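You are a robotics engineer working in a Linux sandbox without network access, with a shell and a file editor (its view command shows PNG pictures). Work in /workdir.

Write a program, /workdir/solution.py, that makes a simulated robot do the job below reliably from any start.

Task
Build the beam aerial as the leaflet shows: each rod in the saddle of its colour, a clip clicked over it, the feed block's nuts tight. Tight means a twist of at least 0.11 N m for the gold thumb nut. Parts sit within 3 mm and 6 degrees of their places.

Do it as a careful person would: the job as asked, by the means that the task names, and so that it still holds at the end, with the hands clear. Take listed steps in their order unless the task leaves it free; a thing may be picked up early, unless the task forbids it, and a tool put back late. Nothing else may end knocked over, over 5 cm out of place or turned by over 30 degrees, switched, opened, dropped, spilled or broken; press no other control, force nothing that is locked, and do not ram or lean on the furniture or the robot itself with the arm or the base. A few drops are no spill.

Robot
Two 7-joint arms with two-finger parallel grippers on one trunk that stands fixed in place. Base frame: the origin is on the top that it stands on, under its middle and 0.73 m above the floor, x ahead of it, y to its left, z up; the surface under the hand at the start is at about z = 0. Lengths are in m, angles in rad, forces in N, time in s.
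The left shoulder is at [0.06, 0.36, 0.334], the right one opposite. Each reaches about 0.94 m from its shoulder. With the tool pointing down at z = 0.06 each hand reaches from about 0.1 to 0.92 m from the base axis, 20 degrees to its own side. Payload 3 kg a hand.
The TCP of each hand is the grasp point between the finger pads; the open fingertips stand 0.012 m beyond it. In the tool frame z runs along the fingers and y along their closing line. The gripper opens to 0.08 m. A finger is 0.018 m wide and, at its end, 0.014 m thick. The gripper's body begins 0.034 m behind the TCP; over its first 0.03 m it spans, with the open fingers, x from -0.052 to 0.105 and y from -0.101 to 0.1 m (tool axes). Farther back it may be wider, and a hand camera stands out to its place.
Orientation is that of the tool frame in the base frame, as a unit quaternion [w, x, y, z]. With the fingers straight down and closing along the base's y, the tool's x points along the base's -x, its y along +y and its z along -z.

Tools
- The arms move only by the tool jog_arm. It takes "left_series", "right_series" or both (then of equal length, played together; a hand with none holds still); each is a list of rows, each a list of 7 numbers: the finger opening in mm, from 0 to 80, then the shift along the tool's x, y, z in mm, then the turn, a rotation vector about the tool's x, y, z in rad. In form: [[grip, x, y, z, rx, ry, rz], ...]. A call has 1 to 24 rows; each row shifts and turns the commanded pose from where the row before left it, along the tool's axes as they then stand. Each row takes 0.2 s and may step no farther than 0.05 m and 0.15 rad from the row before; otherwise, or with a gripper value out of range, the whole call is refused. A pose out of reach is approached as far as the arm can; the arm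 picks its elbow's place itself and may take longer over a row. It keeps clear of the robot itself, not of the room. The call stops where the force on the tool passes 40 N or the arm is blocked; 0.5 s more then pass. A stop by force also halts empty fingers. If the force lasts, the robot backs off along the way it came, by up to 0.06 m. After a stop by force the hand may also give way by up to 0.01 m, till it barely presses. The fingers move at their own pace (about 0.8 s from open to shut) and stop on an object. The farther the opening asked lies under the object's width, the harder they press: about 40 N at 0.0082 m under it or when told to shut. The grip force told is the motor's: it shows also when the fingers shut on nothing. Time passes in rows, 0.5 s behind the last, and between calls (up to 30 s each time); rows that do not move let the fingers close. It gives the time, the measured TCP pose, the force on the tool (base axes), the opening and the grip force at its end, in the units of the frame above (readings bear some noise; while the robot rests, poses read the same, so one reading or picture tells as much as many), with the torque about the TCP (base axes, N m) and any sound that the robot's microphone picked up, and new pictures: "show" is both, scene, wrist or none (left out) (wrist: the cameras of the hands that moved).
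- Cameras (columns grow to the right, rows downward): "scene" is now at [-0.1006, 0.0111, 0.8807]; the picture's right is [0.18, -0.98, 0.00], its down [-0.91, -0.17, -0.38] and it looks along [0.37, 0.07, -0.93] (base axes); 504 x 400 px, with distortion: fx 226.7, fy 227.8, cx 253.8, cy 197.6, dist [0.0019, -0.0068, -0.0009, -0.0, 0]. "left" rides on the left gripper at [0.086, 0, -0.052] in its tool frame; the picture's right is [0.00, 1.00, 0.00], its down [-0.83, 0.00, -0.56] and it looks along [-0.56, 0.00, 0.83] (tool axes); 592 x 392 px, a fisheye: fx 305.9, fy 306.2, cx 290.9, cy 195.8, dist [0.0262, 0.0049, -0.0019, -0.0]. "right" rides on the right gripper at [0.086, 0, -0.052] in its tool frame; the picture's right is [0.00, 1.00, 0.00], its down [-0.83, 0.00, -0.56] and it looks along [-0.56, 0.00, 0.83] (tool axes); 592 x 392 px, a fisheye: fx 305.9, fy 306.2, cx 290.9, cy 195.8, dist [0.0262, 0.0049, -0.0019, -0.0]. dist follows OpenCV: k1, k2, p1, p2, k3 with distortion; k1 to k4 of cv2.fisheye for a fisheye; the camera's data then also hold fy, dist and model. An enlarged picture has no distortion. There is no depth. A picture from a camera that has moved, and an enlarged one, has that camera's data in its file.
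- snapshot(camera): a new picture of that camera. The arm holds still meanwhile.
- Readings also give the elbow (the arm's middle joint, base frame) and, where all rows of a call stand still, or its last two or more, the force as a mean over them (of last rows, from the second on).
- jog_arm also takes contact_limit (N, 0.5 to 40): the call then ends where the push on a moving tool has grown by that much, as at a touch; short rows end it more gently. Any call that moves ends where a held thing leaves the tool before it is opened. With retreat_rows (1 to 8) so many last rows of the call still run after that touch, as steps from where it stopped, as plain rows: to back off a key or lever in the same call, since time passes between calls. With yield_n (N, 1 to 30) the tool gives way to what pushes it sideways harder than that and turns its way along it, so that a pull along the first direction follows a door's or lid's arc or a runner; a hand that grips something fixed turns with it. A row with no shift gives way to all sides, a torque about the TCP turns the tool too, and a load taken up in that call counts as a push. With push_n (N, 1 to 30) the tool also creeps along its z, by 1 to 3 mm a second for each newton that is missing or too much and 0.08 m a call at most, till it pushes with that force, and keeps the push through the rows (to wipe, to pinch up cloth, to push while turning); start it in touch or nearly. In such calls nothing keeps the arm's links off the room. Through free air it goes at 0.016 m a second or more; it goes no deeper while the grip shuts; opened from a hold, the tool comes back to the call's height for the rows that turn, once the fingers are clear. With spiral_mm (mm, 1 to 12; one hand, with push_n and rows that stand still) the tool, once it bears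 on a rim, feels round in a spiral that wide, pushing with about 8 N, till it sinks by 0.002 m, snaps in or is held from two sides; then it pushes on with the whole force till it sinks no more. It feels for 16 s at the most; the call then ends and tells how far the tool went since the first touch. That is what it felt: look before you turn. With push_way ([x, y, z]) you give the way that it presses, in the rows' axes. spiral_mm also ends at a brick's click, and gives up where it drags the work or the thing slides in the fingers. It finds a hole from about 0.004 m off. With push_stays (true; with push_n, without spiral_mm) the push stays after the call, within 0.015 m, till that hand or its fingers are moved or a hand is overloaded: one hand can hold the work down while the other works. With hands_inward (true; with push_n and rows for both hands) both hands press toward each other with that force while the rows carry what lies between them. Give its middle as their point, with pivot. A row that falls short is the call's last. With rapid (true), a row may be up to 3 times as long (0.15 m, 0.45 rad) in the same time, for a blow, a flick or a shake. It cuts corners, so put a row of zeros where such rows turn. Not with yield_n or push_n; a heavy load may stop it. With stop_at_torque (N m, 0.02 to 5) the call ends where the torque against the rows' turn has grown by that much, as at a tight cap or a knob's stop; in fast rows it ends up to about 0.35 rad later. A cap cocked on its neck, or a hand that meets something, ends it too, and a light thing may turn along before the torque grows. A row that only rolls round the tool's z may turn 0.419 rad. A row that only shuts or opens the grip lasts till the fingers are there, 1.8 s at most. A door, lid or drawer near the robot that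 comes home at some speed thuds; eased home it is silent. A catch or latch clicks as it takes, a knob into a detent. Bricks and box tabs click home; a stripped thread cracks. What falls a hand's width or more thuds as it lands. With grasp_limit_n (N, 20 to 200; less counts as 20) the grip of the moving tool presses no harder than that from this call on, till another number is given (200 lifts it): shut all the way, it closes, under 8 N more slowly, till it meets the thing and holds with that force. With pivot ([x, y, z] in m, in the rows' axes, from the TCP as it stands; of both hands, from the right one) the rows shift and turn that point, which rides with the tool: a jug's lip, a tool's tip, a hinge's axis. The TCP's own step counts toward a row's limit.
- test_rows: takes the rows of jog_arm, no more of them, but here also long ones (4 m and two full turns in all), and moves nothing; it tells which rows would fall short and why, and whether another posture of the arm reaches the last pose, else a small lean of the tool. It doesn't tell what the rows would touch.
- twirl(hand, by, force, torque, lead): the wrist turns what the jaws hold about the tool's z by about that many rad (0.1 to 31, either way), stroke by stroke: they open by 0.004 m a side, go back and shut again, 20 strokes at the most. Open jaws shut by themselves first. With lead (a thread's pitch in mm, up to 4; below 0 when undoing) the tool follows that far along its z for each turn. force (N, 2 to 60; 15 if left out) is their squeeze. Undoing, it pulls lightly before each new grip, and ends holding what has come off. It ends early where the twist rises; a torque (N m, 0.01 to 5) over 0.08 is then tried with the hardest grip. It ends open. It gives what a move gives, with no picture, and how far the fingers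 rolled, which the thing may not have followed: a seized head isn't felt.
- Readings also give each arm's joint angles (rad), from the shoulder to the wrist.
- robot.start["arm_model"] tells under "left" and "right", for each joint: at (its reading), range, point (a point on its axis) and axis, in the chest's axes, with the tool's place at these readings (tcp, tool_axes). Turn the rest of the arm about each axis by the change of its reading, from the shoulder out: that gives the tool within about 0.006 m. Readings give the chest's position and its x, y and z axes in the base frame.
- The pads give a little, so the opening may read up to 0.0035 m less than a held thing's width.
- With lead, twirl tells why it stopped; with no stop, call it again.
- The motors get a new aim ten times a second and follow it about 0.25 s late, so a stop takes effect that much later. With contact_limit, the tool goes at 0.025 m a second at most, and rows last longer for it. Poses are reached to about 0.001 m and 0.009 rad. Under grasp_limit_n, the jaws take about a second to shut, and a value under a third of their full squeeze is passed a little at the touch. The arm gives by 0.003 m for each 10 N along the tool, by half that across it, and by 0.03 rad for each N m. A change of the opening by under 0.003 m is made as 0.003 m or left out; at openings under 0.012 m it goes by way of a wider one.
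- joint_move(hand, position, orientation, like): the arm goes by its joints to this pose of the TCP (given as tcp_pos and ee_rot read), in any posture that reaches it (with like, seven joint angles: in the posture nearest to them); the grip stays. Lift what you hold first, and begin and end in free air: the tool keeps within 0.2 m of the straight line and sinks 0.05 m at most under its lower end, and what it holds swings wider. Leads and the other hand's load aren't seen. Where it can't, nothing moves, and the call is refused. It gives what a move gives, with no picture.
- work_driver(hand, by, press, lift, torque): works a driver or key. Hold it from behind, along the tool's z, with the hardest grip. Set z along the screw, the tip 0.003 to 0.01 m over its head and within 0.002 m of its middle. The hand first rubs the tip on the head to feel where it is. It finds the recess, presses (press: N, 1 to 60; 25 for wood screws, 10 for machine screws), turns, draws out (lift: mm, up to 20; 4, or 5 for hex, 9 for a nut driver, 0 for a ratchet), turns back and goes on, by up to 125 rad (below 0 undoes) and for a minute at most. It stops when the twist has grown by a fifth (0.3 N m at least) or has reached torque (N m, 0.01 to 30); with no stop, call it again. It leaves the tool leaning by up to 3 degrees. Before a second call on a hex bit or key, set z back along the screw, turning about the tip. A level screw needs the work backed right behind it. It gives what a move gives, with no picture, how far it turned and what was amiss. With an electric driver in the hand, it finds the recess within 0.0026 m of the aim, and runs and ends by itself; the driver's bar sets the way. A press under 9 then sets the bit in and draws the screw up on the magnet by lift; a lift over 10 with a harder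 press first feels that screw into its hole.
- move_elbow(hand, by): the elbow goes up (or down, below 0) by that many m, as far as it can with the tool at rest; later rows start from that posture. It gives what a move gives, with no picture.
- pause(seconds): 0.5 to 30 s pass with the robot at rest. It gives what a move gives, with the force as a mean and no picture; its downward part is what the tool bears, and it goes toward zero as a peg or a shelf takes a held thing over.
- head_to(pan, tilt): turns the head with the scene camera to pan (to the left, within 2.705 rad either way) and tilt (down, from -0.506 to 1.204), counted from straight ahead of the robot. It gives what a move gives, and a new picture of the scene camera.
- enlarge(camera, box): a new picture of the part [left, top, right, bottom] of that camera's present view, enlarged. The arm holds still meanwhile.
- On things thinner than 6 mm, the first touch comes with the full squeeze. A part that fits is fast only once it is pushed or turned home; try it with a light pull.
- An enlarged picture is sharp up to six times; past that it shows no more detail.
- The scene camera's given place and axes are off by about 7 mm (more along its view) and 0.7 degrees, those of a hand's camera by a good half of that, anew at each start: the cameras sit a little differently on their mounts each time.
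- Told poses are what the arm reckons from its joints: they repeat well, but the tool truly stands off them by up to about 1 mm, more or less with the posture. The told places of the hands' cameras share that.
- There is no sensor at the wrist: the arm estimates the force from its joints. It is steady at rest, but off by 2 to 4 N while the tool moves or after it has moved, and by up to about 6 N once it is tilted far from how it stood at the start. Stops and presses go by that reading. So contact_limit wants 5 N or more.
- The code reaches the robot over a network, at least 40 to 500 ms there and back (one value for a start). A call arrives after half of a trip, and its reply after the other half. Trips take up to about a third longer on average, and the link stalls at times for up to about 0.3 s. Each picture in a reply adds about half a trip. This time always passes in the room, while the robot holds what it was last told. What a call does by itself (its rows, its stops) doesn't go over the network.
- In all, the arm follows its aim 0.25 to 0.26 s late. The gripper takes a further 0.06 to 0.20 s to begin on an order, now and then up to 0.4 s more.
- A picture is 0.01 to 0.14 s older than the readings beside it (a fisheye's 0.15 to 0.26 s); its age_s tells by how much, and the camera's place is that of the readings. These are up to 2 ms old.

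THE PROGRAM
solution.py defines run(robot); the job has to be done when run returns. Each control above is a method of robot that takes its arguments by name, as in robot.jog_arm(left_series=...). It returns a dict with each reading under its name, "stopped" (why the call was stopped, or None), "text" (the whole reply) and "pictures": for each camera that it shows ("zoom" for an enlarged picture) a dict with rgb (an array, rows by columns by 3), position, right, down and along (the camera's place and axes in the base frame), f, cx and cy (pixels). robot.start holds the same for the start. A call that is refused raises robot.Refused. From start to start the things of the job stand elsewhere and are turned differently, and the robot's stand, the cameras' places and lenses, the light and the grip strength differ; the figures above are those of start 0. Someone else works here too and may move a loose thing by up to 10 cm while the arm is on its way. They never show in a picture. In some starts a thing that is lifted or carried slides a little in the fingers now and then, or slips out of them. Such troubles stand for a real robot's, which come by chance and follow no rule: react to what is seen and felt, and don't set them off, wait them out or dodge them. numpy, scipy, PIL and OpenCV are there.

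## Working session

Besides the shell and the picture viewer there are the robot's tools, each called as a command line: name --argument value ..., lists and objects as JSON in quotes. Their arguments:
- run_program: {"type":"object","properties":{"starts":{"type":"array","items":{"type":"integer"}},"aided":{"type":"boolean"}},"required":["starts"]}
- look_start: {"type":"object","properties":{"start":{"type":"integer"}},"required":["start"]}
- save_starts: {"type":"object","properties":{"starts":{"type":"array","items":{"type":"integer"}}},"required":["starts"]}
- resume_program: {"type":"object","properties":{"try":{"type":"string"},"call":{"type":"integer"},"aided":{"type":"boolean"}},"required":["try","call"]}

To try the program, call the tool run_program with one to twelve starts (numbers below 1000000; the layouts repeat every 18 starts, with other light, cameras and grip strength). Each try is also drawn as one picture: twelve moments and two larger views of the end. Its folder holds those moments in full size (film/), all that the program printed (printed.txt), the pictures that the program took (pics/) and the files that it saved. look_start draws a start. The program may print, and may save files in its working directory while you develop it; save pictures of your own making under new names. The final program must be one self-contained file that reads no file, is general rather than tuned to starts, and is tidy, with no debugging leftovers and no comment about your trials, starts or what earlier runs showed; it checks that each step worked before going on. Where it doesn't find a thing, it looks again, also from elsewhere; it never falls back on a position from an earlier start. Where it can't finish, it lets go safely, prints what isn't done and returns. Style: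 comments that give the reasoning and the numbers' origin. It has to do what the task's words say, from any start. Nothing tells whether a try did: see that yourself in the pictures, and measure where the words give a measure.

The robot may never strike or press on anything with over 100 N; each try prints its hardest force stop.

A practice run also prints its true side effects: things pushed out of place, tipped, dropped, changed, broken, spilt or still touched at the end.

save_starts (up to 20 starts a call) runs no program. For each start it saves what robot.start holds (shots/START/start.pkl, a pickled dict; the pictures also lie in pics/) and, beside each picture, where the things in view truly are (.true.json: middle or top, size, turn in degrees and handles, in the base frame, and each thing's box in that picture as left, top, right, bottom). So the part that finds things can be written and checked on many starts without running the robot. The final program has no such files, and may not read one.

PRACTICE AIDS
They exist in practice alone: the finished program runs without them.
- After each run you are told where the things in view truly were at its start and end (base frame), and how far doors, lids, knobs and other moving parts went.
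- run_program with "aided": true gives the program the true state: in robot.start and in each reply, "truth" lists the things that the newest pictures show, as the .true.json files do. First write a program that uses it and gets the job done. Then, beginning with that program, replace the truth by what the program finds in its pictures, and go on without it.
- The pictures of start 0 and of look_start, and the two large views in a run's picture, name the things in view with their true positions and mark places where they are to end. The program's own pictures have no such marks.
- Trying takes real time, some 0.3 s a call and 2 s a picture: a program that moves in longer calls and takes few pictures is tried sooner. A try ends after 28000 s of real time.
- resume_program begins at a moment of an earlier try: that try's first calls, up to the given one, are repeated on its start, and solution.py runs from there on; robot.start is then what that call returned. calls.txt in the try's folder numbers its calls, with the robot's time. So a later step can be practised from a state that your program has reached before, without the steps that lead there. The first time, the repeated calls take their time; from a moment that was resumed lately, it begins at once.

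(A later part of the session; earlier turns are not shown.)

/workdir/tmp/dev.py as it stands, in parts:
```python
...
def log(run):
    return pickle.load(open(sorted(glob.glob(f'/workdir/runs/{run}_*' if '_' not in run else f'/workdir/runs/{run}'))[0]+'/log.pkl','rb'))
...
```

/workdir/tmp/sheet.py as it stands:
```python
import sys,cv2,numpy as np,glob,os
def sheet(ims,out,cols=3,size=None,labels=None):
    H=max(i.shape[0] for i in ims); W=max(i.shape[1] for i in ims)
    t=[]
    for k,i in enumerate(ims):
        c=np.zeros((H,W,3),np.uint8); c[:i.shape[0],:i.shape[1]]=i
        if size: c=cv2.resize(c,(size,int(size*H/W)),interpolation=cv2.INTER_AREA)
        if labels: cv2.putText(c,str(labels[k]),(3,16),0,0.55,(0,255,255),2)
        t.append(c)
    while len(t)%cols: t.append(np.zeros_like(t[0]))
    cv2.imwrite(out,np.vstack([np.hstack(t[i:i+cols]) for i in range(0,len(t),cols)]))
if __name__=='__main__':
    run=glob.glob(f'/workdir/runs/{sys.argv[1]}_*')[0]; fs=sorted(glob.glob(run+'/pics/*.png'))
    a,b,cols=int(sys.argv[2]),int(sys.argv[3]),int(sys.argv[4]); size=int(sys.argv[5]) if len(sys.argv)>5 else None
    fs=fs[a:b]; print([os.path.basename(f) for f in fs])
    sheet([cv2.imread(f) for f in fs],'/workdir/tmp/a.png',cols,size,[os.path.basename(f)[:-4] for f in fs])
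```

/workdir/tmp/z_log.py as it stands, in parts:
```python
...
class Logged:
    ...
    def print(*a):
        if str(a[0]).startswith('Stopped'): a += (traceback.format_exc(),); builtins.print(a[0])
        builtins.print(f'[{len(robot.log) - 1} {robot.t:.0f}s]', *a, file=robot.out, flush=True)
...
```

```bash
cd /workdir/tmp; cat > t_tw.py <<'EOF'
import sys; sys.path.insert(0,'/workdir/tmp')
from dev import *
L=log(sys.argv[1]); a,b=int(sys.argv[2]),int(sys.argv[3])
for k,(name,kw,r) in enumerate(L):
    if a<=k<=b and not isinstance(r,str):
        h=kw.get('hand') or ('left' if 'left_series' in kw else 'right' if 'right_series' in kw else None)
        if not h: continue
        print(k,name,r['t'],r[h+'_tcp_pos'],r[h+'_ee_rot'],'w',r[h+'_gripper_width'],'F',r[h+'_force'],'M',r[h+'_moment'],r[h+'_joint angles'], r[h+'_elbow'])
        if name=='twirl': print('    ',[l for l in r['text'].splitlines() if not l.startswith(('left','right','chest','head','t:'))])
EOF
python t_tw.py 040_start3015 129 140 | cut -c1-500; cat /workdir/runs/040_start3015/calls.txt | sed -n 132,142p | cut -c1-300
```

```text
129 jog_arm 249.1 [0.3828, 0.1765, 0.0919] [0.01, 0.001, 1.0, -0.001] w 0.0169 F [-0.3, 0.3, 3.0] M [-0.02, -0.11, 0.07] [0.522, 0.049, -0.009, 2.824, -0.031, 0.251, 0.543] [0.1451, 0.312, 0.646]
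130 jog_arm 250.1 [0.3835, 0.1765, 0.1035] [0.01, 0.001, 1.0, -0.001] w 0.0169 F [0.1, -1.3, 0.4] M [0.08, -0.17, -0.12] [0.522, 0.007, -0.007, 2.826, -0.028, 0.291, 0.539] [0.1338, 0.318, 0.649]
131 jog_arm 250.9 [0.382, 0.1765, 0.1032] [0.014, 0.001, 1.0, -0.001] w 0.0169 F [1.3, -0.5, 0.2] M [0.18, 0.05, -0.02] [0.522, 0.003, -0.007, 2.834, -0.045, 0.278, 0.557] [0.133, 0.3189, 0.6502]
133 jog_arm 253.9 [0.3807, 0.1771, 0.0864] [0.014, 0.001, 1.0, -0.001] w 0.0166 F [-0.6, -0.4, 2.0] M [0.03, -0.2, 0.1] [0.52, 0.066, -0.007, 2.831, -0.052, 0.218, 0.562] [0.1501, 0.309, 0.644]
134 twirl 305.6 [0.3805, 0.1777, 0.0849] [0.003, 0.94, 0.339, 0.018] w 0.0274 F [0.0, 0.0, 1.1] M [-0.1, -0.07, 0.07] [0.129, 0.077, 0.346, 2.829, -0.225, 0.216, -1.756] [0.1571, 0.3188, 0.6432]
     ['fingers rolled: 14.992', 'strokes: 6']
135 twirl 366.4 [0.3801, 0.1763, 0.0887] [0.007, 0.769, 0.639, 0.015] w 0.027 F [-0.6, 1.1, 0.0] M [-0.15, -0.12, -0.04] [-0.241, 0.08, 0.7, 2.824, -0.309, 0.243, -1.0] [0.1581, 0.3288, 0.6441]
     ['fingers rolled: 14.992', 'strokes: 7']
136 twirl 400.1 [0.3798, 0.1769, 0.0917] [-0.007, 0.839, -0.545, 0.008] w 0.0 F [0.6, -0.2, 0.7] M [-0.01, -0.04, 0.07] [-0.735, 0.136, 1.143, 2.81, -0.496, 0.29, -3.412] [0.167, 0.3561, 0.642]
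     ['stops so far: 1, the hardest at 40 N', 'stopped: the force on the tool passed its limit at 40 N (the readings are from after the stop); the commanded pose is now the measured one', 'fingers rolled: 6.161', 'strokes: 5']
137 twirl 402.2 [0.3787, 0.1768, 0.0926] [-0.008, 0.839, -0.544, 0.009] w 0.0 F [0.3, -0.7, 0.3] M [0.03, -0.09, -0.02] [-0.754, 0.127, 1.166, 2.817, -0.476, 0.284, -3.424] [0.165, 0.354, 0.6431]
     ['stops so far: 1, the hardest at 40 N', 'fingers rolled: 0.0', 'strokes: 0', 'stopped: the jaws are shut, and hold nothing']
138 twirl 404.4 [0.3787, 0.1768, 0.0926] [-0.008, 0.839, -0.544, 0.009] w 0.0 F [0.3, -0.7, 0.3] M [0.04, -0.11, -0.01] [-0.754, 0.127, 1.166, 2.817, -0.476, 0.284, -3.424] [0.165, 0.354, 0.6431]
     ['stops so far: 1, the hardest at 40 N', 'fingers rolled: 0.0', 'strokes: 0', 'stopped: the jaws are shut, and hold nothing']
139 jog_arm 405.6 [0.3786, 0.1768, 0.0926] [-0.008, 0.839, -0.544, 0.009] w 0.027 F [0.3, -0.7, 0.3] M [0.03, -0.1, -0.02] [-0.752, 0.127, 1.166, 2.817, -0.476, 0.284, -3.424] [0.165, 0.354, 0.6431]
140 jog_arm 407.0 [0.3792, 0.1769, 0.1377] [-0.008, 0.839, -0.544, 0.009] w 0.027 F [1.3, -0.7, -1.6] M [0.1, -0.05, -0.06] [-1.555, 0.278, 1.953, 2.81, -0.6, 0.49, -3.342] [0.1371, 0.416, 0.6462]
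132 250.9 s enlarge
133 253.9 s jog_arm
134 305.6 s twirl
135 366.4 s twirl
136 400.1 s twirl
137 402.2 s twirl
138 404.4 s twirl
139 405.6 s jog_arm
140 407.0 s jog_arm
141 407.1 s enlarge
142 408.9 s joint_move
```

```bash
cd /workdir/tmp; cat > t_tw2.py <<'EOF'
import sys,glob; sys.path.insert(0,'/workdir/tmp')
from dev import *
for d in sorted(glob.glob('/workdir/runs/03[89]*')+glob.glob('/workdir/runs/040*')):
    try: L=log(d.split('/')[-1])
    except Exception as e: continue
    out=[]
    for k,(name,kw,r) in enumerate(L):
        if name=='twirl' and not isinstance(r,str):
            h=kw['hand']
            if L[k-1][0]!='twirl':
                p=L[k-1][2]; z0=np.array(p[h+'_tcp_pos']); q=p[h+'_joint angles']; rolled=0
                out.append(f"\n   {h[0]} q1 {q[0]:5.2f} q2 {q[1]:5.2f} q3 {q[2]:5.2f} q4 {q[3]:.2f} q5 {q[4]:5.2f} q6 {q[5]:5.2f}")
            rolled+=float(r['text'].split('fingers rolled: ')[1].split()[0])
            dz=(np.array(r[h+'_tcp_pos'])-z0)*1000
            out.append(f"| {rolled:4.1f}: {dz[2]+rolled/2/np.pi*0.8:4.1f} ({np.hypot(*dz[:2]):.1f})")
    print(d[-14:],*out)
EOF
python t_tw2.py | cut -c1-200
```

```text
/038_start1000 
   l q1  0.60 q2  0.12 q3  0.04 q4 2.73 q5  0.03 q6  0.31 | 15.0: -0.8 (1.2) | 30.0: -0.3 (1.3) | 38.2:  0.4 (0.9) 
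   r q1  0.91 q2  0.42 q3  0.04 q4 2.22 q5  0.00 q6  0.52 | 15.0: -1.0 (1.7) | 30.0: -2.1 (1.1) | 37.7: -1.3 (0.7)
/038_start1001 
   r q1  0.77 q2  0.25 q3  0.04 q4 2.52 q5 -0.02 q6  0.37 | 15.0: -0.7 (0.9) | 30.0:  0.1 (0.5) | 37.2:  0.5 (0.5) 
   r q1  0.63 q2  0.19 q3  0.10 q4 2.62 q5 -0.01 q6  0.31 | 15.0:  0.0 (0.1) | 30.0: -0.8 (0.8) | 37.9: -1.8 (0.5)
/038_start2003 
   l q1  0.72 q2  0.18 q3  0.00 q4 2.62 q5  0.03 q6  0.35 | 15.0:  1.1 (0.4) | 30.0:  2.6 (0.3) | 38.2:  4.1 (1.4) 
   l q1  0.73 q2  0.24 q3  0.06 q4 2.52 q5  0.01 q6  0.40 | 15.0:  2.3 (0.1) | 30.0:  5.3 (0.6) | 37.9:  6.3 (0.9)
/038_start2024 
   r q1  0.88 q2  0.32 q3  0.01 q4 2.40 q5 -0.05 q6  0.41 | 15.0: -0.6 (0.7) | 30.0: -1.1 (0.9) | 38.2: -1.7 (0.9) 
   r q1  0.76 q2  0.26 q3  0.05 q4 2.49 q5 -0.03 q6  0.40 | 15.0:  0.0 (0.3) | 30.0: -0.2 (0.6) | 37.7: -0.5 (0.5)
/038_start2031 
   r q1  0.78 q2  0.25 q3  0.03 q4 2.52 q5 -0.07 q6  0.36 | 15.0:  0.1 (0.8) | 30.0: -0.4 (1.0) | 38.2: -0.5 (1.1) 
   r q1  0.73 q2  0.19 q3  0.01 q4 2.63 q5 -0.05 q6  0.31 | 15.0: -0.6 (1.8) | 30.0: -1.3 (1.7) | 38.4: -2.4 (1.6)
/038_start2038 
   r q1  0.97 q2  0.58 q3  0.06 q4 1.92 q5 -0.04 q6  0.65 | 15.0: -0.2 (0.6) | 30.0: -0.2 (0.2) | 37.9:  0.1 (0.5) 
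   l q1  0.75 q2  0.11 q3 -0.13 q4 2.75 q5 -0.01 q6  0.26 | 15.0:  0.2 (1.2) | 30.0:  0.4 (1.3) | 38.2:  0.3 (0.9)
/038_start2056 
   r q1  0.98 q2  0.58 q3  0.06 q4 1.92 q5 -0.04 q6  0.65 | 15.0:  0.2 (0.4) | 30.0:  0.9 (0.4) | 37.8:  0.2 (0.6) 
   l q1  0.75 q2  0.11 q3 -0.12 q4 2.75 q5  0.03 q6  0.26 | 15.0: -1.1 (1.8) | 30.0: -1.4 (1.8) | 38.2: -2.1 (1.8)
/038_start2063 
   r q1  0.77 q2  0.25 q3  0.04 q4 2.52 q5 -0.03 q6  0.37 | 15.0: -0.4 (0.6) | 30.0: -0.5 (0.4) | 37.1: -0.7 (0.4) 
   r q1  0.72 q2  0.19 q3  0.02 q4 2.62 q5 -0.05 q6  0.32 | 15.0: -1.2 (1.2) | 30.0: -2.0 (1.5) | 37.9: -2.7 (2.0)
/038_start2101 
   l q1  0.33 q2  0.18 q3  0.02 q4 2.63 q5  0.02 q6  0.31 | 15.0:  0.1 (0.9) | 30.0:  1.3 (1.1) | 38.3:  2.0 (0.9) 
   r q1  0.91 q2  0.66 q3  0.06 q4 1.77 q5 -0.05 q6  0.73 | 15.0: -0.5 (1.0) | 30.0: -1.8 (0.9) | 38.3: -1.1 (0.8)
/038_start2112 
   r q1  1.07 q2  0.43 q3 -0.01 q4 2.20 q5 -0.04 q6  0.49 | 15.0: -0.5 (0.4) | 30.0: -0.8 (0.2) | 37.7: -0.6 (0.1) 
   r q1  1.03 q2  0.35 q3 -0.01 q4 2.34 q5 -0.05 q6  0.44 | 15.0:  0.9 (0.4) | 30.0:  1.4 (0.7) | 38.5:  1.9 (0.7)
/038_start2140 
   l q1  0.87 q2  0.11 q3 -0.06 q4 2.75 q5 -0.00 q6  0.28 | 15.0:  0.5 (0.5) | 30.0:  1.3 (0.9) | 37.9:  1.8 (0.6) 
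   l q1  0.90 q2  0.17 q3 -0.02 q4 2.65 q5 -0.02 q6  0.32 | 15.0:  0.2 (0.2) | 30.0:  1.7 (0.2) | 37.9:  2.7 (0.1)
/038_start2166 
   r q1  1.06 q2  0.43 q3  0.00 q4 2.20 q5 -0.04 q6  0.50 | 15.0:  0.3 (0.5) | 30.0:  0.4 (0.6) | 37.9:  0.0 (0.4) 
   r q1  1.02 q2  0.35 q3  0.01 q4 2.33 q5 -0.02 q6  0.45 | 15.0:  0.1 (1.1) | 30.0:  0.5 (1.4) | 38.0:  1.0 (1.1)
/039_start3000 
   l q1  0.68 q2  0.05 q3  0.03 q4 2.84 q5  0.04 q6  0.27 | 15.0:  0.8 (2.4) | 30.0:  1.2 (1.9) | 38.2:  2.6 (1.7) 
   l q1  0.83 q2  0.10 q3 -0.03 q4 2.77 q5  0.05 q6  0.26 | 15.0:  0.1 (2.1) | 30.0:  0.6 (2.2) | 37.9:  1.2 (2.2)
/039_start3001 
   r q1  0.97 q2  0.77 q3 -0.02 q4 1.57 q5 -0.01 q6  0.81 | 15.0: -0.4 (0.7) | 30.0: -0.7 (0.7) | 38.1: -1.5 (0.8) 
   r q1  0.96 q2  0.64 q3  0.00 q4 1.81 q5 -0.01 q6  0.67 | 15.0:  0.2 (1.3) | 30.0: -0.2 (1.7) | 37.8: -1.1 (1.5)
/039_start3002 
   l q1  0.76 q2  0.18 q3 -0.04 q4 2.64 q5 -0.01 q6  0.31 | 15.0:  0.0 (1.3) | 30.0:  1.1 (1.4) | 37.9:  3.3 (1.1) 
   r q1  0.87 q2  0.33 q3  0.01 q4 2.38 q5 -0.02 q6  0.42 | 15.0:  1.3 (2.2) | 30.0:  2.3 (1.8) | 38.2:  3.5 (2.0)
/039_start3003 
   r q1  0.74 q2  0.25 q3  0.06 q4 2.52 q5 -0.02 q6  0.37 | 15.0:  0.5 (1.1) | 30.0:  0.2 (1.1) | 37.2:  0.6 (1.2) 
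   r q1  0.73 q2  0.19 q3  0.01 q4 2.63 q5 -0.07 q6  0.31 | 15.0: -1.1 (0.5) | 30.0: -1.6 (0.3) | 37.9: -1.6 (0.2)
/039_start3004 
   l q1  0.87 q2  0.10 q3 -0.06 q4 2.77 q5 -0.03 q6  0.26 | 15.0:  0.1 (1.0) | 30.0:  2.3 (1.7) | 37.9:  2.4 (1.1) 
   l q1  0.89 q2  0.17 q3 -0.01 q4 2.66 q5  0.03 q6  0.31 | 15.0:  1.1 (1.2) | 30.0:  2.2 (1.6) | 38.6:  2.8 (1.1)
/039_start3005 
   r q1  0.93 q2  0.40 q3  0.01 q4 2.25 q5 -0.04 q6  0.48 | 15.0:  0.2 (1.7) | 30.0:  0.7 (1.8) | 38.0:  0.9 (1.6) 
   r q1  0.89 q2  0.34 q3  0.00 q4 2.36 q5  0.00 q6  0.44 | 15.0:  0.1 (1.7) | 30.0:  0.3 (1.5) | 37.7:  0.6 (1.6)
/039_start3006 
   l q1  0.50 q2  0.06 q3  0.04 q4 2.83 q5  0.16 q6  0.24 | 15.0: -0.9 (1.0) | 30.0: -0.3 (0.6) | 38.2:  1.7 (1.2) 
   l q1  0.45 q2  0.11 q3  0.16 q4 2.76 q5 -0.02 q6  0.26 | 15.0: -0.3 (1.5) | 30.0:  0.8 (1.3) | 37.7:  2.1 (1.1)
/039_start3007 
   r q1  1.03 q2  0.53 q3  0.07 q4 2.01 q5 -0.03 q6  0.60 | 15.0:  0.1 (1.2) | 30.0: -1.2 (1.2) | 37.8: -1.4 (0.6) 
   r q1  1.06 q2  0.44 q3  0.01 q4 2.18 q5 -0.03 q6  0.52 | 15.0: -0.5 (1.2) | 30.0:  0.9 (1.6) | 37.8:  0.8 (1.1)
/039_start3008 
   l q1  0.74 q2  0.18 q3 -0.02 q4 2.64 q5  0.05 q6  0.32 | 15.0:  0.2 (0.7) | 30.0:  0.8 (0.9) | 38.4:  1.9 (1.0) 
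   r q1  0.88 q2  0.33 q3  0.01 q4 2.37 q5  0.00 q6  0.43 | 15.0:  0.1 (0.5) | 30.0:  1.2 (0.5) | 38.4:  0.4 (0.8)
/039_start3009 
   r q1  0.81 q2  0.25 q3 -0.00 q4 2.51 q5 -0.03 q6  0.37 | 15.0:  0.3 (1.7) | 30.0:  0.4 (1.9) | 37.9:  1.8 (1.4) 
   l q1  0.93 q2  0.38 q3 -0.00 q4 2.27 q5  0.03 q6  0.50 | 15.0:  2.0 (2.3) | 30.0:  5.0 (1.3) | 37.9:  6.0 (1.8)
/039_start3010 
   r q1  0.96 q2  0.58 q3  0.08 q4 1.92 q5 -0.05 q6  0.65 | 15.0:  0.5 (0.4) | 30.0:  0.2 (0.3) | 37.8:  0.3 (0.2) 
   l q1  0.75 q2  0.11 q3 -0.13 q4 2.76 q5 -0.01 q6  0.25 | 15.0:  0.7 (1.3) | 30.0:  0.5 (1.6) | 38.2:  3.1 (1.0)
/039_start3011 
   l q1  0.70 q2  0.18 q3  0.02 q4 2.62 q5  0.03 q6  0.35 | 15.0:  0.7 (0.5) | 30.0:  1.9 (0.4) | 38.2:  2.8 (0.2) 
   l q1  0.79 q2  0.23 q3  0.01 q4 2.54 q5  0.03 q6  0.36 | 15.0: -0.3 (0.5) | 30.0: -1.2 (0.5) | 37.2: -1.2 (0.3)
/040_start3012 
   r q1  1.07 q2  0.43 q3  0.00 q4 2.21 q5 -0.05 q6  0.50 | 15.0:  0.0 (2.3) | 30.0:  1.4 (2.5) | 37.8:  1.3 (2.2) 
   r q1  1.04 q2  0.35 q3 -0.01 q4 2.34 q5 -0.06 q6  0.43 | 15.0:  0.6 (1.2) | 30.0:  1.3 (0.9) | 38.0:  1.8 (1.2)
/040_start3013 
   l q1  1.16 q2  0.22 q3 -0.11 q4 2.56 q5  0.02 q6  0.37 | 15.0: -0.6 (1.1) | 30.0:  0.9 (0.9) | 38.1:  1.6 (0.9) 
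   l q1  0.96 q2  0.31 q3  0.06 q4 2.40 q5 -0.02 q6  0.46 | 15.0:  0.6 (0.9) | 30.0:  3.3 (1.1) | 38.1:  5.1 (0.6)
/040_start3014 
   r q1  0.86 q2  0.32 q3  0.02 q4 2.39 q5  0.01 q6  0.43 | 15.0:  0.0 (1.1) | 30.0:  0.6 (0.7) | 38.4:  0.2 (0.4) 
   r q1  0.77 q2  0.26 q3  0.04 q4 2.49 q5 -0.00 q6  0.39 | 15.0:  0.3 (0.5) | 30.0: -0.4 (0.1) | 38.2: -1.1 (0.4)
/040_start3015 
   l q1  0.52 q2  0.07 q3 -0.01 q4 2.83 q5 -0.05 q6  0.22 | 15.0:  0.4 (0.6) | 30.0:  6.1 (1.0) | 36.1:  9.9 (0.9) | 36.1: 10.8 (2.0) | 36.1: 10.8 (2.0)
/040_start3016 
   l q1  0.63 q2  0.12 q3  0.00 q4 2.73 q5  0.02 q6  0.28 | 15.0:  0.3 (0.8) | 30.0:  2.7 (1.0) | 37.7:  3.1 (1.3) 
   r q1  0.95 q2  0.41 q3  0.00 q4 2.24 q5 -0.04 q6  0.48 | 15.0:  1.0 (0.6) | 30.0:  1.7 (0.4) | 38.5:  2.1 (0.2)
/040_start3017 
   r q1  0.79 q2  0.25 q3  0.02 q4 2.52 q5 -0.04 q6  0.36 | 15.0: -1.8 (0.0) | 30.0: -2.4 (0.8) | 37.7: -2.5 (0.3) 
   r q1  0.70 q2  0.19 q3  0.04 q4 2.63 q5 -0.07 q6  0.31 | 15.0: -1.0 (0.7) | 30.0: -1.8 (0.8) | 38.4: -1.6 (1.0)
/040_start3018 
   r q1  1.07 q2  0.43 q3 -0.01 q4 2.20 q5  0.01 q6  0.50 | 15.0: -0.1 (0.9) | 30.0:  1.7 (1.3) | 38.1:  2.1 (0.4) 
   r q1  0.95 q2  0.36 q3  0.07 q4 2.33 q5 -0.03 q6  0.46 | 15.0: -0.1 (1.3) | 30.0: -0.2 (0.8) | 38.0: -0.3 (1.4)
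/040_start3019 
   l q1  0.39 q2  0.18 q3 -0.03 q4 2.63 q5  0.07 q6  0.30 | 15.0:  0.5 (0.8) | 30.0:  1.4 (1.0) | 38.3:  3.4 (0.9) 
   r q1  0.95 q2  0.65 q3  0.01 q4 1.79 q5  0.04 q6  0.70 | 15.0:  0.7 (0.2) | 30.0:  0.1 (0.1) | 37.6: -0.1 (0.1)
/040_start3020 
   l q1  0.77 q2  0.17 q3 -0.04 q4 2.66 q5 -0.07 q6  0.27 | 15.0:  0.2 (0.3) | 30.0:  2.5 (0.9) | 37.9:  4.9 (0.3) 
   r q1  0.88 q2  0.33 q3  0.01 q4 2.38 q5 -0.05 q6  0.42 | 15.0:  0.3 (0.4) | 30.0:  0.3 (0.5) | 38.6:  0.4 (0.7)
/040_start3021 
   r q1  0.73 q2  0.24 q3  0.07 q4 2.53 q5  0.03 q6  0.34 | 15.0: -0.7 (0.7) | 30.0: -1.4 (0.9) | 37.9: -2.3 (0.6) 
   r q1  0.54 q2  0.19 q3  0.18 q4 2.62 q5 -0.06 q6  0.33 | 15.0:  0.1 (0.6) | 30.0: -0.4 (0.4) | 37.9: -0.8 (0.1)
/040_start3022 
   l q1  0.86 q2  0.11 q3 -0.05 q4 2.76 q5 -0.04 q6  0.25 | 15.0:  0.7 (0.8) | 30.0:  3.3 (0.9) | 37.9:  3.3 (1.5) 
   l q1  0.93 q2  0.17 q3 -0.04 q4 2.65 q5  0.06 q6  0.31 | 15.0:  0.6 (1.2) | 30.0:  2.4 (1.3) | 38.6:  3.9 (1.5)
/040_start3023 
   r q1  0.90 q2  0.40 q3  0.04 q4 2.25 q5 -0.02 q6  0.49 | 15.0:  0.5 (0.2) | 30.0:  1.2 (0.1) | 37.6:  1.3 (0.2) 
   r q1  0.87 q2  0.33 q3  0.02 q4 2.38 q5  0.01 q6  0.41 | 15.0:  0.3 (0.0) | 30.0:  0.4 (0.2) | 38.4:  1.1 (0.2)
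```

```bash
cd /workdir; cat src/j_plan.py
```

```text
# ----------------------------------------------------------------------------------------
# Planning the next move of a part. A part that can be taken from straight above goes to its
# seat. One that lies awkwardly is first moved to open bench; one on its side is tipped upright;
# one that the fingers can't get at, as under the aerial, is raked out with a rod.
# ----------------------------------------------------------------------------------------

PLAY = 10 * MM  # how much wider than the part the jaws open
# A rod's slope in the fingers is unsure by 2 degrees. So a rake's tip is first pressed on the bench,
# which turns the rod between the pads, and then lifted by this much: it would stick if it dragged.
DIP = shift(z=-4 * MM)


class Grasp:
    """A way to take a resting part. gripped is the part's pose once the jaws have shut. If it
    were set down on the same spot, the tool would end at down and the part at rest."""

    def __init__(self, cost, tool, width, opening, gripped, down=None, rest=None):
        self.cost, self.tool, self.width, self.opening = cost, tool, width, min(opening, 0.08)
        self.gripped = gripped
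        self.down = tool if down is None else down
        self.rest = gripped if rest is None else rest
        self.grip = inverse(tool) @ gripped


def fitting_grasps(kind, P):
    """Grasps from above, with the fingertips high enough to clear the seat. The block is taken
    beside its rods, across its width; the others across their x. A slight lean keeps the wrist
    off the shoulder where a saddle stands close before it."""
    if P[2, 2] < 0.9:
        return
    if kind == "block":
        places = [((x, 0, 8), yaw, 0, 28) for x in (-22, 22) for yaw in (90, 270)]
    elif kind == "nut":
        places = [((0, 0, 9), yaw, 0, 17.5) for yaw in range(0, 360, 30)]
    else:
        height, width = (10.5, 27) if kind == "clip" else (12.5, 14)
        places = [((0, 0, height), yaw, lean, width) for lean in (0, 14, -14) for yaw in (0, 180)]
    for at, yaw, lean, width in places:
        # It leans about a line 8 mm beyond the TCP, where the pads bear.
        tool = downward(np.array(at) * MM, yaw * DEG) @ about(8 * MM * UP, (0, lean * DEG, 0))
        tool = shift(z=abs(lean) / 10 * MM) @ tool
        yield Grasp(abs(lean) / 35, P @ tool, width * MM, width * MM + PLAY, P)


def tipping_grasps(kind, P):
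    """Grasps that turn a clip or nut by a quarter towards upright. The hand can lean 50 degrees
    with its camera up and 30 with it down before it nears the bench; the part falls the last 10."""
    if P[2, 2] > 0.9 or kind not in ("clip", "nut"):
        return
    if P[2, 2] > -0.9:
        tops = [unit(P[:3, 2] * [1, 1, 0])]
    else:
        tops = [(P @ turn(z=a * DEG))[:3, 1] for a in range(0, 360, 30 if kind == "nut" else 180)]
    middle = P[:3, 3]
    for top, lean in itertools.product(tops, (50 * DEG, -30 * DEG)):
        axis = np.cross(top, UP)
        rest = resting(kind, about(middle, 90 * DEG * axis) @ P)
        tipped = resting(kind, about(middle, 80 * DEG * axis) @ P)
        # The TCP is 17.5 mm up both before and after, which keeps the fingertips 3 mm up.
        at = middle + (17.5 * MM - middle[2]) * UP + (17.5 * MM - rest[2, 3]) * top
        tool = downward(at, bearing(axis) + np.pi * (lean > 0)) @ turn(y=lean)
        width = np.ptp(carry(P, CORNERS[kind]) @ axis)
        yield Grasp(0.2 * (lean < 0), tool, width, width + PLAY, P, tipped @ inverse(P) @ tool, rest)


def holds(kind, P):
    """Where the jaws can hold a part just to move it: cost, place and closing line in the part's
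    frame, width, the most skew in degrees, and how high up the fingertips may be (all in mm)."""
    x, y, z = np.eye(3)
    if kind == "nut" and abs(P[2, 2]) > 0.9:
        return [(0, 0 * x, spun(z, a * DEG)[0], 17.5, 0, 10) for a in range(0, 180, 15)]
    if kind == "nut":
        return [(0, 0 * x, unit(np.cross(P[2, :3], z)), 17.5, 24, 7), (0.3, 0 * x, z, 13, 24, 10)]
    if kind == "clip":  # A pad fits between its legs, so across them it is taken at one leg.
        found = [(0, 0 * x, x, 27, 24, 12)]
        found += [(0.4, s * 11 * x, line, width, 12, 12)
                  for s in (-1, 1) for line, width in ((y, 16), (z, 20.6))]
        return [hold for hold in found if abs(P[2, :3] @ hold[2]) < 0.5]
    if kind == "block":
        return ([(0, s * 24 * x, y, 28, 12, 10) for s in (-1, 1)] + [(0.3, 0 * x, x, 68, 0, 10)]
                + [(0.4 + abs(s) / 100, s * y, x, 6, 36, 7) for s in (-74, -55, -30, 30, 55, 74)])
    end = ROD_LENGTH[kind] / 2 - 8
    return [(0, 0 * x, x, 14, 24, 11)] + [(0.2 + abs(s) / 200, s * y, x, 6, 36, 7)
                                          for s in (-end, -45, -25, 25, 45, end)]


def side_grasps(kind, P):
    """Grasps at the holds, the plainest first. Leaning and rolling keep the hand's wide body off
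    the boom; a skewed grasp turns the part as the jaws shut."""
    places = holds(kind, P)
    choices = [(hold[0] + (lean / 50) ** 2 + (roll / 14) ** 2 + (skew / 24) ** 2, k, flip, lean, roll, skew)
               for k, hold in enumerate(places) for flip in (0, 180) for lean in (0, 18, 34, 48, -15, -28)
               for skew in range(-hold[4], hold[4] + 1, 12) for roll in (0, -5, 5, -9, 9, -13, 13)]
    for cost, k, flip, lean, roll, skew in sorted(choices):
        _, place, line, width, _, highest = places[k]
        at, opening = carry(P, place * MM), max((width + 0.4 * abs(skew)) * MM + PLAY, 0.018)
        # The outer edge of the lower finger, 14 mm thick, starts 2.7 mm over the bench. The upper
        # one of a rolled hand must still come down beside the part as the jaws shut.
        if 2.7 + (14 + opening / MM / 2 + width / 2) * np.sin(abs(roll) * DEG) > highest:
            continue
        tool = (downward(at, bearing(P[:3, :3] @ line) + (flip + skew) * DEG)
                @ turn(x=roll * DEG) @ turn(y=lean * DEG) @ shift(z=-6 * MM))
        tips = carry(tool, hand_points(opening)[HAND_TRAVEL[:, 1] != 0])[:, 2].min()
        tool = shift(z=2.7 * MM - tips) @ tool
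        yield Grasp(cost, tool, width * MM, opening, about(at, skew * DEG * UP) @ P)


def end_grasps(kind, P):
    """A rod close alongside the boom leaves the hand no room across it. It is taken by the ends
    of its hub, with the fingertips 1.2 mm off the shaft; leaning, they cover 5 mm of a corner."""
    for lean, flip in itertools.product((34, 45, -28), (0, 180)) if kind in COLOURS else ():
        tool = downward(P[:3, 3], bearing(P[:3, 1]) + flip * DEG) @ turn(y=lean * DEG)
        yield Grasp(2.0, tool @ shift(z=-16.2 * MM), 22 * MM, 22 * MM + PLAY, P)


def shaft_grasps(kind, P):
    """Grasps square to the shaft of a rod, or of the block's rods, however it leans. Off the bench
    its height is less sure, so the jaws take it 4 mm deeper and open wider."""
    level = resting(kind, lengthwise(P[:3, 3], P[:3, 1] * [1, 1, 0]))
    up = lengthwise(P[:3, 3], P[:3, 1]) @ shift(z=-4 * MM * aloft(P)) @ inverse(level)
    for grasp in side_grasps(kind, level):
        if grasp.width < 0.01 and abs(grasp.tool[:3, 1] @ level[:3, 0]) > 0.9999:
            opening = grasp.opening + 6 * MM * aloft(P)
            yield Grasp(grasp.cost, up @ grasp.tool, grasp.width, opening, P, grasp.tool, level)


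def moving_grasps(kind, P):
    """All grasps that are good enough to move a part, the plainest first."""
    if aloft(P):
        return shaft_grasps(kind, P)
    return heapq.merge(side_grasps(kind, P), end_grasps(kind, P), key=lambda grasp: grasp.cost)


class Move:
    """One pick and place. Ways are lists of poses that start low and end at travel height."""

    def __init__(self, part, arm, grasp, cost, joints, way_in, way_out):
        self.part, self.arm, self.grasp, self.cost, self.joints = part, arm, grasp, cost, joints
        self.way_in, self.way_out = way_in, way_out
        self.seated = None  # the part's pose in the boom's frame, if it goes to its seat
        self.rest = self.way_down = self.way_off = None  # else its next pose on the bench
        self.next_joints = None
        self.sweep = None  # what a rod that serves as a rake does on its way


class Sweep:
    """The tool's poses on an arc that pushes the target to the end; the ways down to the arc and up
    from it; the arm's joints before them."""

    def __init__(self, target, arc, end):
        self.target, self.arc, self.end = target, arc, end
        self.way_in = self.way_out = self.joints = None


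class Planner:
    def __init__(self, room, arms, bench, barred, part, seat):
        self.room, self.arms, self.part, self.kind = room, arms, part, part.kind
        self.seat, self.bench, self.barred = seat, bench, barred
        last = max(k for k, other in enumerate(SEATS) if other.kind == part.kind)
        self.now, self.later = room.cloud(part), room.cloud(part, seats=SEATS[:last])
        self.seatings = {}

    def free(self, way, opening, cloud, margin):
        """Whether the hand can follow the way without touching the bench or what lies on it."""
        if carry(way[0], hand_points(opening))[:, 2].min() < 1.5 * MM:
            return False
        near = cloud.data[cloud.query_ball_point(way[0][:3, 3], 0.17)]
        steps = [way[0]] + [T for A, B in zip(way, way[1:]) for T in between(A, B, 0.012, 0.1)]
        return all(hand_gap(T, opening, near) > margin for T in steps)

    def approach(self, tool, opening, P, cloud, margin):
        """The open hand's way up from a part at P: back along the fingers first, or straight."""
        if hand_gap(tool, opening, carry(P, SKINS[self.kind])) < 1 * MM:
            return None
        for back in (0.025, 0.0) if tool[2, 2] > -0.99 else (0.0,):
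            way = [tool, tool @ shift(z=-back)]
            way.append(raised(way[-1], hand_points(opening)))
            if self.free(way, opening, cloud, margin):
                return way
        return None

    def carried(self, grasp):
        return np.vstack([hand_points(grasp.width), carry(grasp.grip, CORNERS[self.kind])])

    def departure(self, grasp, P, cloud, margin):
        """The way out with the part at P: straight up, or first level out from under the boom, with a
        turn if the part is hemmed in."""
        held = carry(grasp.grip, SKINS[self.kind])
        at_rest = cloud.query(carry(P, SKINS[self.kind]))[0].min()
        # Between two skins the distance reads up to 2.5 mm too long. What lies on top is free.
        need = 0 if P is self.part.pose and aloft(P) else min(margin + 2.5 * MM, at_rest - 0.5 * MM)
        low = shift(z=3 * MM) @ grasp.tool
        for spin, length in itertools.product((0, 20, -20, 40, -40), (0, 0.025, 0.05, 0.08, 0.12)):
            for a in range(0, 360 if length else 1, 30):
                slide = length * (self.room.boom @ turn(z=a * DEG))[:3, 0]
                out = pose(slide) @ about(low[:3, 3], spin * DEG * UP) @ low
                passed = itertools.chain(
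                    (shift(z=z * MM) @ out for z in (36, 24, *range(0, 80, 4))),
                    (T for B in [out] for T in between(low, B, 0.004, 0.03)))
                if all(cloud.query(carry(T, held), distance_upper_bound=0.02)[0].min() > need
                       for T in passed):
                    way = [low, out, raised(out, self.carried(grasp))]
                    if self.free(way, grasp.width, cloud, min(margin, 2 * MM)):
                        return way
        return None

    def reach(self, arm, ways, outlines, easy):
        """The arm's cost and joints for ways that begin at one pose, or None. Where easy, with
        enough in hand that a part some mm off its place can still be reached."""
        other = arm.other.chain.links(arm.other.park)
        for way, outline in zip(ways, outlines):
            points = np.vstack([carry(T, wary(outline)) for T in way])
            if self.room.gap(points, other).min() < 0.012 * easy:
                return None
        found = arm.posture(ways[0][0], [way[1:] for way in ways], 0.2 if easy else 0.12)
        return found if found and found[0] < (1.0 if easy else 3.0) else None

    def takes(self, grasp, P, arms, margin, easy=False, later=False):
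        """A move for each of the arms that can take the part at P with the grasp, now or when the
        part's turn has come."""
        cloud = self.later if later else self.now
        way_in = self.approach(grasp.tool, grasp.opening, P, cloud, margin)
        if way_in is None:
            return []
        arms = [arm for arm in arms if norm(grasp.tool[:3, 3] - arm.chain.shoulder) < 0.95
                and not self.barred(arm, grasp.tool)]
        arms = [arm for arm in arms if self.reach(arm, [way_in], [hand_points(grasp.opening)], easy)]
        way_out = arms and self.departure(grasp, P, cloud, margin)
        if not way_out or self.view_of(arms[0], way_in[-1], P) < 0.5:
            return []
        moves, outlines = [], [hand_points(grasp.opening), self.carried(grasp)]
        for arm in arms:
            found = self.reach(arm, [way_in, way_out], outlines, easy)
            if found:
                # Time counts a little: a rad of travel takes 1.5 s.
                cost = grasp.cost + found[0] + 0.1 * np.abs(found[1] - arm.joints).max()
                cost += 0.4 * (not arm.other.stands_at(arm.other.park)) - 0.3 * arm.is_near(way_in[-1])
                moves.append(Move(self.part, arm, grasp, cost, found[1], way_in, way_out))
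        return moves

    def view_of(self, arm, T, P):
        """The share of the part that the camera would see with the tool at T."""
        view, points = arm.camera_at(T), carry(P, SKINS[self.kind][::5])
        things = [(SHAPES[kind], T) for kind, T in self.room.things(self.part)
                  if kind == "boom" or T[2, 3] > 0.03]
        return np.mean(view.shows(view.project(points)) & ~hidden(view.eye, points, things))

    def seating(self, arm, grip):
        """The easiest way for the arm to hold the part over its seat: cost, joints and pose."""
        if self.kind == "nut":  # round, so any grip comes to the same
            grip = inverse(downward(inverse(grip)[:3, 3], 0))
        key = arm.hand, tuple(np.round(grip, 3).ravel())
        if key not in self.seatings:
            found = []
            for yaw in range(0, 360, 90 if self.kind == "nut" else 180):
                tool = self.room.boom @ self.seat.pose @ turn(z=yaw * DEG) @ inverse(grip)
                outline = np.vstack([hand_points(0.04), carry(grip, CORNERS[self.kind])])
                reach = not self.barred(arm, tool) and self.reach(
                    arm, [[tool, raised(tool, outline)]], [outline], False)
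                if reach and reach[0] < 1.5:
                    found.append((*reach, tool))
            self.seatings[key] = found
        return self.seatings[key]

    def fittings(self, P, arms, margin, easy=False):
        """Moves that take the part from P to its seat."""
        for grasp in fitting_grasps(self.kind, P):
            able = [arm for arm in arms if self.seating(arm, grasp.grip)]
            for move in self.takes(grasp, P, able, margin, easy, easy) if able else []:
                cost, move.next_joints, tool = min(
                    self.seating(move.arm, grasp.grip),
                    key=lambda found: found[0] + 0.1 * np.abs(found[1] - move.joints).max())
                move.cost += cost + 0.1 * np.abs(move.next_joints - move.joints).max()
                move.seated = inverse(self.room.boom) @ tool @ grasp.grip
                yield move

    def ready(self, P, arms):
        """Whether one of the arms can easily get the part further from P."""
        tippings = (self.takes(grasp, P, arms, 8 * MM, True, True) for grasp in tipping_grasps(self.kind, P))
        return any(self.fittings(P, arms, 8 * MM, True)) or any(tippings)

    def stage(self, move):
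        """Finds the move a spot on the bench from which the part is ready to go on, if
        possible in the same hand. Tells whether there is one."""
        arm, grasp = move.arm, move.grasp
        here, goal = grasp.rest[:3, 3] * [1, 1, 0], (self.room.boom @ self.seat.pose)[:3, 3]
        spots = self.bench.spots()
        # The hand wants about 0.13 m from tall things and 0.09 m from other parts; an arm is at
        # ease about 0.5 m from its shoulder; and a clip that falls may bounce 0.3 m towards an edge.
        tall = self.later.data[:, 2] > 0.025
        to_tall, to_low = (cKDTree(self.later.data[some, :2]).query(spots[:, :2])[0]
                           for some in (tall, ~tall))
        to_tall = np.minimum(to_tall, capsule_gap(spots, *self.room.trunk) - 0.03)
        effort = (0.4 * norm(spots - here) + 0.3 * norm(spots - goal)
                  + 0.6 * ramp(to_tall, 0.13, 0.03) + 0.4 * ramp(to_low, 0.09, 0.03)
                  + 0.5 * ramp(self.bench.to_edge(spots), 0.3, 0.1)
                  + 2 * ramp(np.abs(norm((spots - arm.chain.shoulder)[:, :2]) - 0.52), 0.1, 0.6))
        yaws = np.arange(-180, 180, 30) * DEG
        effort = effort[:, None] + 0.03 * np.abs(yaws)
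        effort += np.random.default_rng(0).uniform(0, 0.25, effort.shape)  # for variety early on
        fallback, tried = None, 0
        for index in np.argsort(effort, axis=None)[:1500]:
            level = pose(spots[index // len(yaws)], yaws[index % len(yaws)] * UP) @ pose(-here)
            rest, tool = level @ grasp.rest, level @ grasp.down
            points = carry(rest, SKINS[self.kind][::4])
            gap = self.later.query(points, distance_upper_bound=0.03)[0].min()
            if gap < 0.025 or not self.bench.bears(points):
                continue
            way = self.approach(tool, grasp.opening, level @ grasp.down @ grasp.grip, self.now, 8 * MM)
            if way is None or self.barred(arm, tool):
                continue
            down = [tool, raised(tool, self.carried(grasp))]
            found = self.reach(arm, [down, way], [self.carried(grasp), hand_points(grasp.opening)], False)
            tried += 1
            if found and found[0] < 2:
                choice = rest, down, way, found[1]
                if self.ready(rest, [arm]):
                    fallback = choice
                    break
                if fallback is None and self.ready(rest, [arm.other]):
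                    fallback = choice
            if tried > (50 if fallback else 200):
                break
        if fallback:
            move.rest, move.way_down, move.way_off, move.next_joints = fallback
        return bool(fallback)

    def best(self, grasps, margin):
        """The cheapest move with one of the grasps that has a spot to go to."""
        moves = []
        for grasp in grasps:
            if len(moves) > 11 or (moves and grasp.cost > min(move.cost for move in moves) - 0.3):
                break
            moves += self.takes(grasp, self.part.pose, self.arms, margin)
        return next((move for move in sorted(moves, key=lambda move: move.cost)[:4]
                     if self.stage(move)), None)

    def fitting_move(self, most=3.5):
        moves = [move for move in self.fittings(self.part.pose, self.arms, 3 * MM) if move.cost < most]
        return min(moves, key=lambda move: move.cost, default=None)

    def tipping_move(self):
        return self.best(tipping_grasps(self.kind, self.part.pose), 5 * MM)

    def clearing_move(self):
        return (self.best(moving_grasps(self.kind, self.part.pose), 5 * MM)
                or self.best(moving_grasps(self.kind, self.part.pose), 2 * MM))

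    def sweeps(self, grasp, target):
        """Arcs on which the rod's free end pushes the target out into the open, the best first.
        The rod is square to its way, so that the target doesn't slide along it, and its tip reaches
        18 mm past the target. It slopes by 17 degrees, which keeps the hand above the aerial."""
        room, at, found = self.room, target.pose[:3, 3], []
        cloud = room.cloud(self.part, target)
        held, hand = carry(grasp.grip, SKINS[self.kind][::2]), wary(hand_points(grasp.width))
        gap_at_first = min(0.015, cloud.query(at)[0] - MM)

        def clear(T):
            rod = carry(T, held)
            gaps = (cloud.query(rod, distance_upper_bound=0.02)[0], capsule_gap(rod, *room.trunk),
                    room.wall_gap(rod))
            return (np.min(gaps) > 6 * MM and room.gap(carry(T, hand)).min() > 0
                    and self.free([T], grasp.width, cloud, 5 * MM))

        for yaw, way, radius in itertools.product(range(0, 360, 15), (-1, 1), (0.07, 0.13, 0.25)):
            frame = pose(at * [1, 1, 0], yaw * DEG * UP)  # Its y points to the hand.
            behind = (way * carry(inverse(frame) @ target.pose, CORNERS[target.kind])[:, 0]).min() - 0.011
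            tip = frame @ shift(way * behind, -18 * MM, 0.5 * MM) @ turn(x=17 * DEG)
            rod = tip @ shift(y=ROD_LENGTH[self.kind] / 2 * MM)
            start = rod @ turn(z=np.pi * (inverse(grasp.grip)[1, 3] < 0)) @ inverse(grasp.grip)
            arc, end = [], at
            for length in np.arange(0, 0.24 * self.free([DIP @ start], grasp.width, cloud, 3 * MM), 0.01):
                spin = about(carry(frame, (way * behind, radius, 0)), way * length / radius * UP)
                # At 0.13 m from everything tall, a hand can take a part any way round.
                if (room.leeway(end) > 0.13 or cloud.query(carry(spin, at))[0] < gap_at_first
                        or not clear(spin @ start)):
                    break
                arc, end = arc + [spin @ start], carry(spin, at)
            gain = room.leeway(end) - room.leeway(at)
            if gain > 0.04 and self.bench.bears(end[None]):
                found.append((0.002 * len(arc) - gain, Sweep(target, arc, end)))
        return [sweep for _, sweep in sorted(found, key=lambda pair: pair[0])]

    def raking_move(self, target):
        """A move of the rod, held by one end, that sweeps the target out on its way."""
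        def way_up(grasp, tool, cloud):
            there = Grasp(0, tool, grasp.width, grasp.opening, tool @ grasp.grip)
            return self.departure(there, there.gripped, cloud, 4 * MM)

        P, after = self.part.pose, self.room.cloud(self.part, target)
        for grasp in shaft_grasps(self.kind, P):
            if abs(inverse(grasp.grip)[1, 3]) < 0.055:
                continue
            moves = self.takes(grasp, P, self.arms, 4 * MM)
            for sweep in self.sweeps(grasp, target)[:24] if moves else ():
                sweep.way_in = way_up(grasp, sweep.arc[0], self.now)
                sweep.way_out = way_up(grasp, sweep.arc[-1], after)
                if not (sweep.way_in and sweep.way_out):
                    continue
                way = sweep.way_in[::-1] + sweep.arc[::3] + sweep.way_out
                for move in moves:
                    found = self.reach(move.arm, [way[:1], way], [hand_points(grasp.width)] * 2, False)
                    if found and not self.barred(move.arm, sweep.arc[0]) and self.stage(move):
                        move.sweep, sweep.joints = sweep, found[1]
                        return move
        return None

    def gets_shut_in(self):
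        """Whether the steps before the part's turn would make it harder to get at, or it would
        hinder them."""
        P = self.part.pose
        if aloft(P):
            return True
        if self.room.cloud(*self.room.loose(), seats=SEATS).query(carry(P, SKINS[self.kind]))[0].min() > 0.13:
            return False

        def plainest(most, later):
            grasps = itertools.takewhile(lambda grasp: grasp.cost < most, moving_grasps(self.kind, P))
            return next((grasp.cost for grasp in grasps
                         if self.takes(grasp, P, self.arms, 5 * MM, later=later)), None)

        cost = plainest(2.5, False)
        return cost is None or plainest(max(0.6, cost + 0.2), True) is None
```

```bash
cd /workdir; grep -v aloft runs/040_start3017/out.txt | awk -F'[][ ]' '$2>=525' | cut -c1-200 | head -90
```

```text
[530 1241s] examine clip right 0.7 (array([ 0.7734,  2.6613, -0.    ]), array([0., 0., 1.])) 0.77
[530 1241s] MOVE clip right seat 0.33 [0.46   0.1822 0.0103] [-0.2334 -0.0635 -0.9703]
[534 1247s] grasp clip 0.0266 0.027 [0.4088 0.3877 0.9376]
[536 1250s]    . joint_move heard: thud | stopped (right hand): the held thing left the tool; the commanded pose is now the measured one
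[536 1250s] clip on the purple rod: the part slipped out of the fingers
[537 1250s]    . snapshot taken
[537 1250s] found clip 0.55 [0.6312 0.0967 0.0103] [0. 0. 1.]
[537 1250s] MOVE clip right seat 1.31 [0.6312 0.0967 0.0103] [ 0. -0. -1.]
[539 1255s] examine clip right 0.0 False 0.02
[539 1255s] clip on the purple rod: the clip part isn't where it was seen
[540 1255s]    . snapshot taken
[541 1255s] doubt clip 0.33 [ 0.5897 -0.063   0.0136]
[542 1255s] doubt clip 0.24 [ 0.5881 -0.0064  0.008 ]
[542 1255s] found clip 0.53 [0.7467 0.0356 0.008 ] [0. 1. 0.]
[542 1255s] clip on the purple rod: neither hand can get at the part
[543 1255s]    . snapshot taken
[544 1255s] doubt clip 0.26 [ 0.5878 -0.0485  0.008 ]
[545 1255s] doubt clip 0.23 [ 0.588  -0.0058  0.008 ]
[546 1255s] doubt clip 0.52 [0.7464 0.0357 0.008 ]
[546 1255s] found clip 0.68 [0.7472 0.0355 0.008 ] [0. 1. 0.]
[546 1255s] clip on the purple rod: neither hand can get at the part
[547 1255s]    . snapshot taken
[548 1255s] doubt clip 0.27 [ 0.5878 -0.0486  0.008 ]
[549 1255s] doubt clip 0.23 [ 0.588  -0.0059  0.008 ]
[550 1255s] doubt clip 0.47 [0.7464 0.0357 0.008 ]
[550 1255s] found clip 0.68 [0.7471 0.0355 0.008 ] [0. 1. 0.]
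[550 1255s] clip on the purple rod: neither hand can get at the part
[551 1255s]    . snapshot taken
[552 1255s] doubt clip 0.26 [ 0.5879 -0.0483  0.008 ]
[553 1255s] doubt clip 0.23 [ 0.5881 -0.0065  0.008 ]
[554 1255s] doubt clip 0.52 [0.7464 0.0357 0.008 ]
[554 1255s] found clip 0.68 [0.7472 0.0354 0.008 ] [0. 1. 0.]
[554 1255s] clip on the purple rod: neither hand can get at the part
[555 1255s]    . snapshot taken
[556 1255s] doubt clip 0.3 [ 0.5896 -0.0546  0.0136]
[557 1255s] doubt clip 0.22 [ 0.5879 -0.0067  0.008 ]
[558 1255s] doubt clip 0.57 [0.7464 0.0357 0.008 ]
[559 1255s] doubt clip 0.24 [ 0.5883 -0.0013  0.0136]
[561 1303s]    . snapshot taken
[562 1303s] doubt clip 0.33 [0.7469 0.0354 0.008 ]
[563 1303s] doubt clip 0.33 [0.7468 0.0355 0.008 ]
[564 1303s] doubt clip 0.19 [0.5865 0.0019 0.0103]
[566 1309s]    . snapshot taken
[567 1309s] doubt clip 0.57 [0.7468 0.0349 0.008 ]
[568 1309s] doubt clip 0.59 [0.7467 0.0349 0.008 ]
[581 1324s] doubt clip 0.65 [0.7484 0.0366 0.008 ]
[582 1324s] doubt clip 0.33 [ 0.695  -0.6626  0.008 ]
[583 1324s] doubt clip 0.23 [0.4248 0.4778 0.0103]
[584 1324s] doubt clip 0.18 [0.5818 0.0028 0.008 ]
[585 1324s] doubt clip 0.63 [0.7485 0.0365 0.008 ]
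[586 1324s] doubt clip 0.32 [ 0.6949 -0.663   0.008 ]
[587 1324s] doubt clip 0.27 [0.4385 0.4912 0.0136]
[588 1324s] doubt clip 0.17 [ 0.735  -0.6992  0.0103]
[591 1344s]    . snapshot taken
[593 1349s]    . snapshot taken
[597 1362s]    . snapshot taken
[598 1362s] doubt clip 0.25 [ 0.7042 -0.6628  0.008 ]
[599 1362s] doubt clip 0.27 [ 0.7021 -0.6701  0.008 ]
[600 1362s] doubt clip 0.25 [ 0.4018 -0.8313  0.0103]
[603 1377s]    . snapshot taken
[606 1385s]    . snapshot taken
[608 1394s]    . snapshot taken
[610 1399s]    . snapshot taken
[612 1404s]    . snapshot taken
[617 1418s]    . snapshot taken
[619 1423s]    . snapshot taken
[621 1428s]    . snapshot taken
[622 1428s] doubt clip 0.63 [0.7459 0.0348 0.008 ]
[623 1428s] doubt clip 0.36 [ 0.5893 -0.0053  0.0103]
[624 1428s] doubt clip 0.65 [0.7459 0.0348 0.008 ]
[625 1428s] doubt clip 0.32 [0.5872 0.0015 0.0136]
[630 1442s]    . snapshot taken
[631 1442s] doubt clip 0.22 [ 0.6993 -0.6448  0.008 ]
[633 1453s]    . snapshot taken
[634 1453s] doubt clip 0.22 [ 0.0551 -0.9112  0.0103]
[638 1465s]    . snapshot taken
[639 1465s] doubt clip 0.2 [0.5827 0.0069 0.008 ]
[640 1465s] doubt clip 0.17 [0.2672 0.4727 0.0103]
[641 1465s] doubt clip 0.17 [0.3088 0.4833 0.0103]
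[642 1465s] doubt clip 0.19 [0.5828 0.0141 0.008 ]
[643 1465s] doubt clip 0.18 [0.3276 0.4768 0.008 ]
[644 1465s]    . snapshot taken
[645 1465s] doubt clip 0.19 [0.2673 0.4721 0.0103]
[646 1465s] doubt clip 0.17 [0.309  0.4825 0.0103]
[658 1482s] doubt clip 0.65 [0.7484 0.0365 0.008 ]
[659 1482s] doubt clip 0.33 [ 0.6949 -0.6626  0.008 ]
[660 1482s] doubt clip 0.24 [0.4262 0.479  0.0103]
[661 1482s] doubt clip 0.18 [0.582  0.0027 0.008 ]
[662 1482s] doubt clip 0.63 [0.7485 0.0366 0.008 ]
[663 1482s] doubt clip 0.32 [ 0.6952 -0.6633  0.008 ]
```

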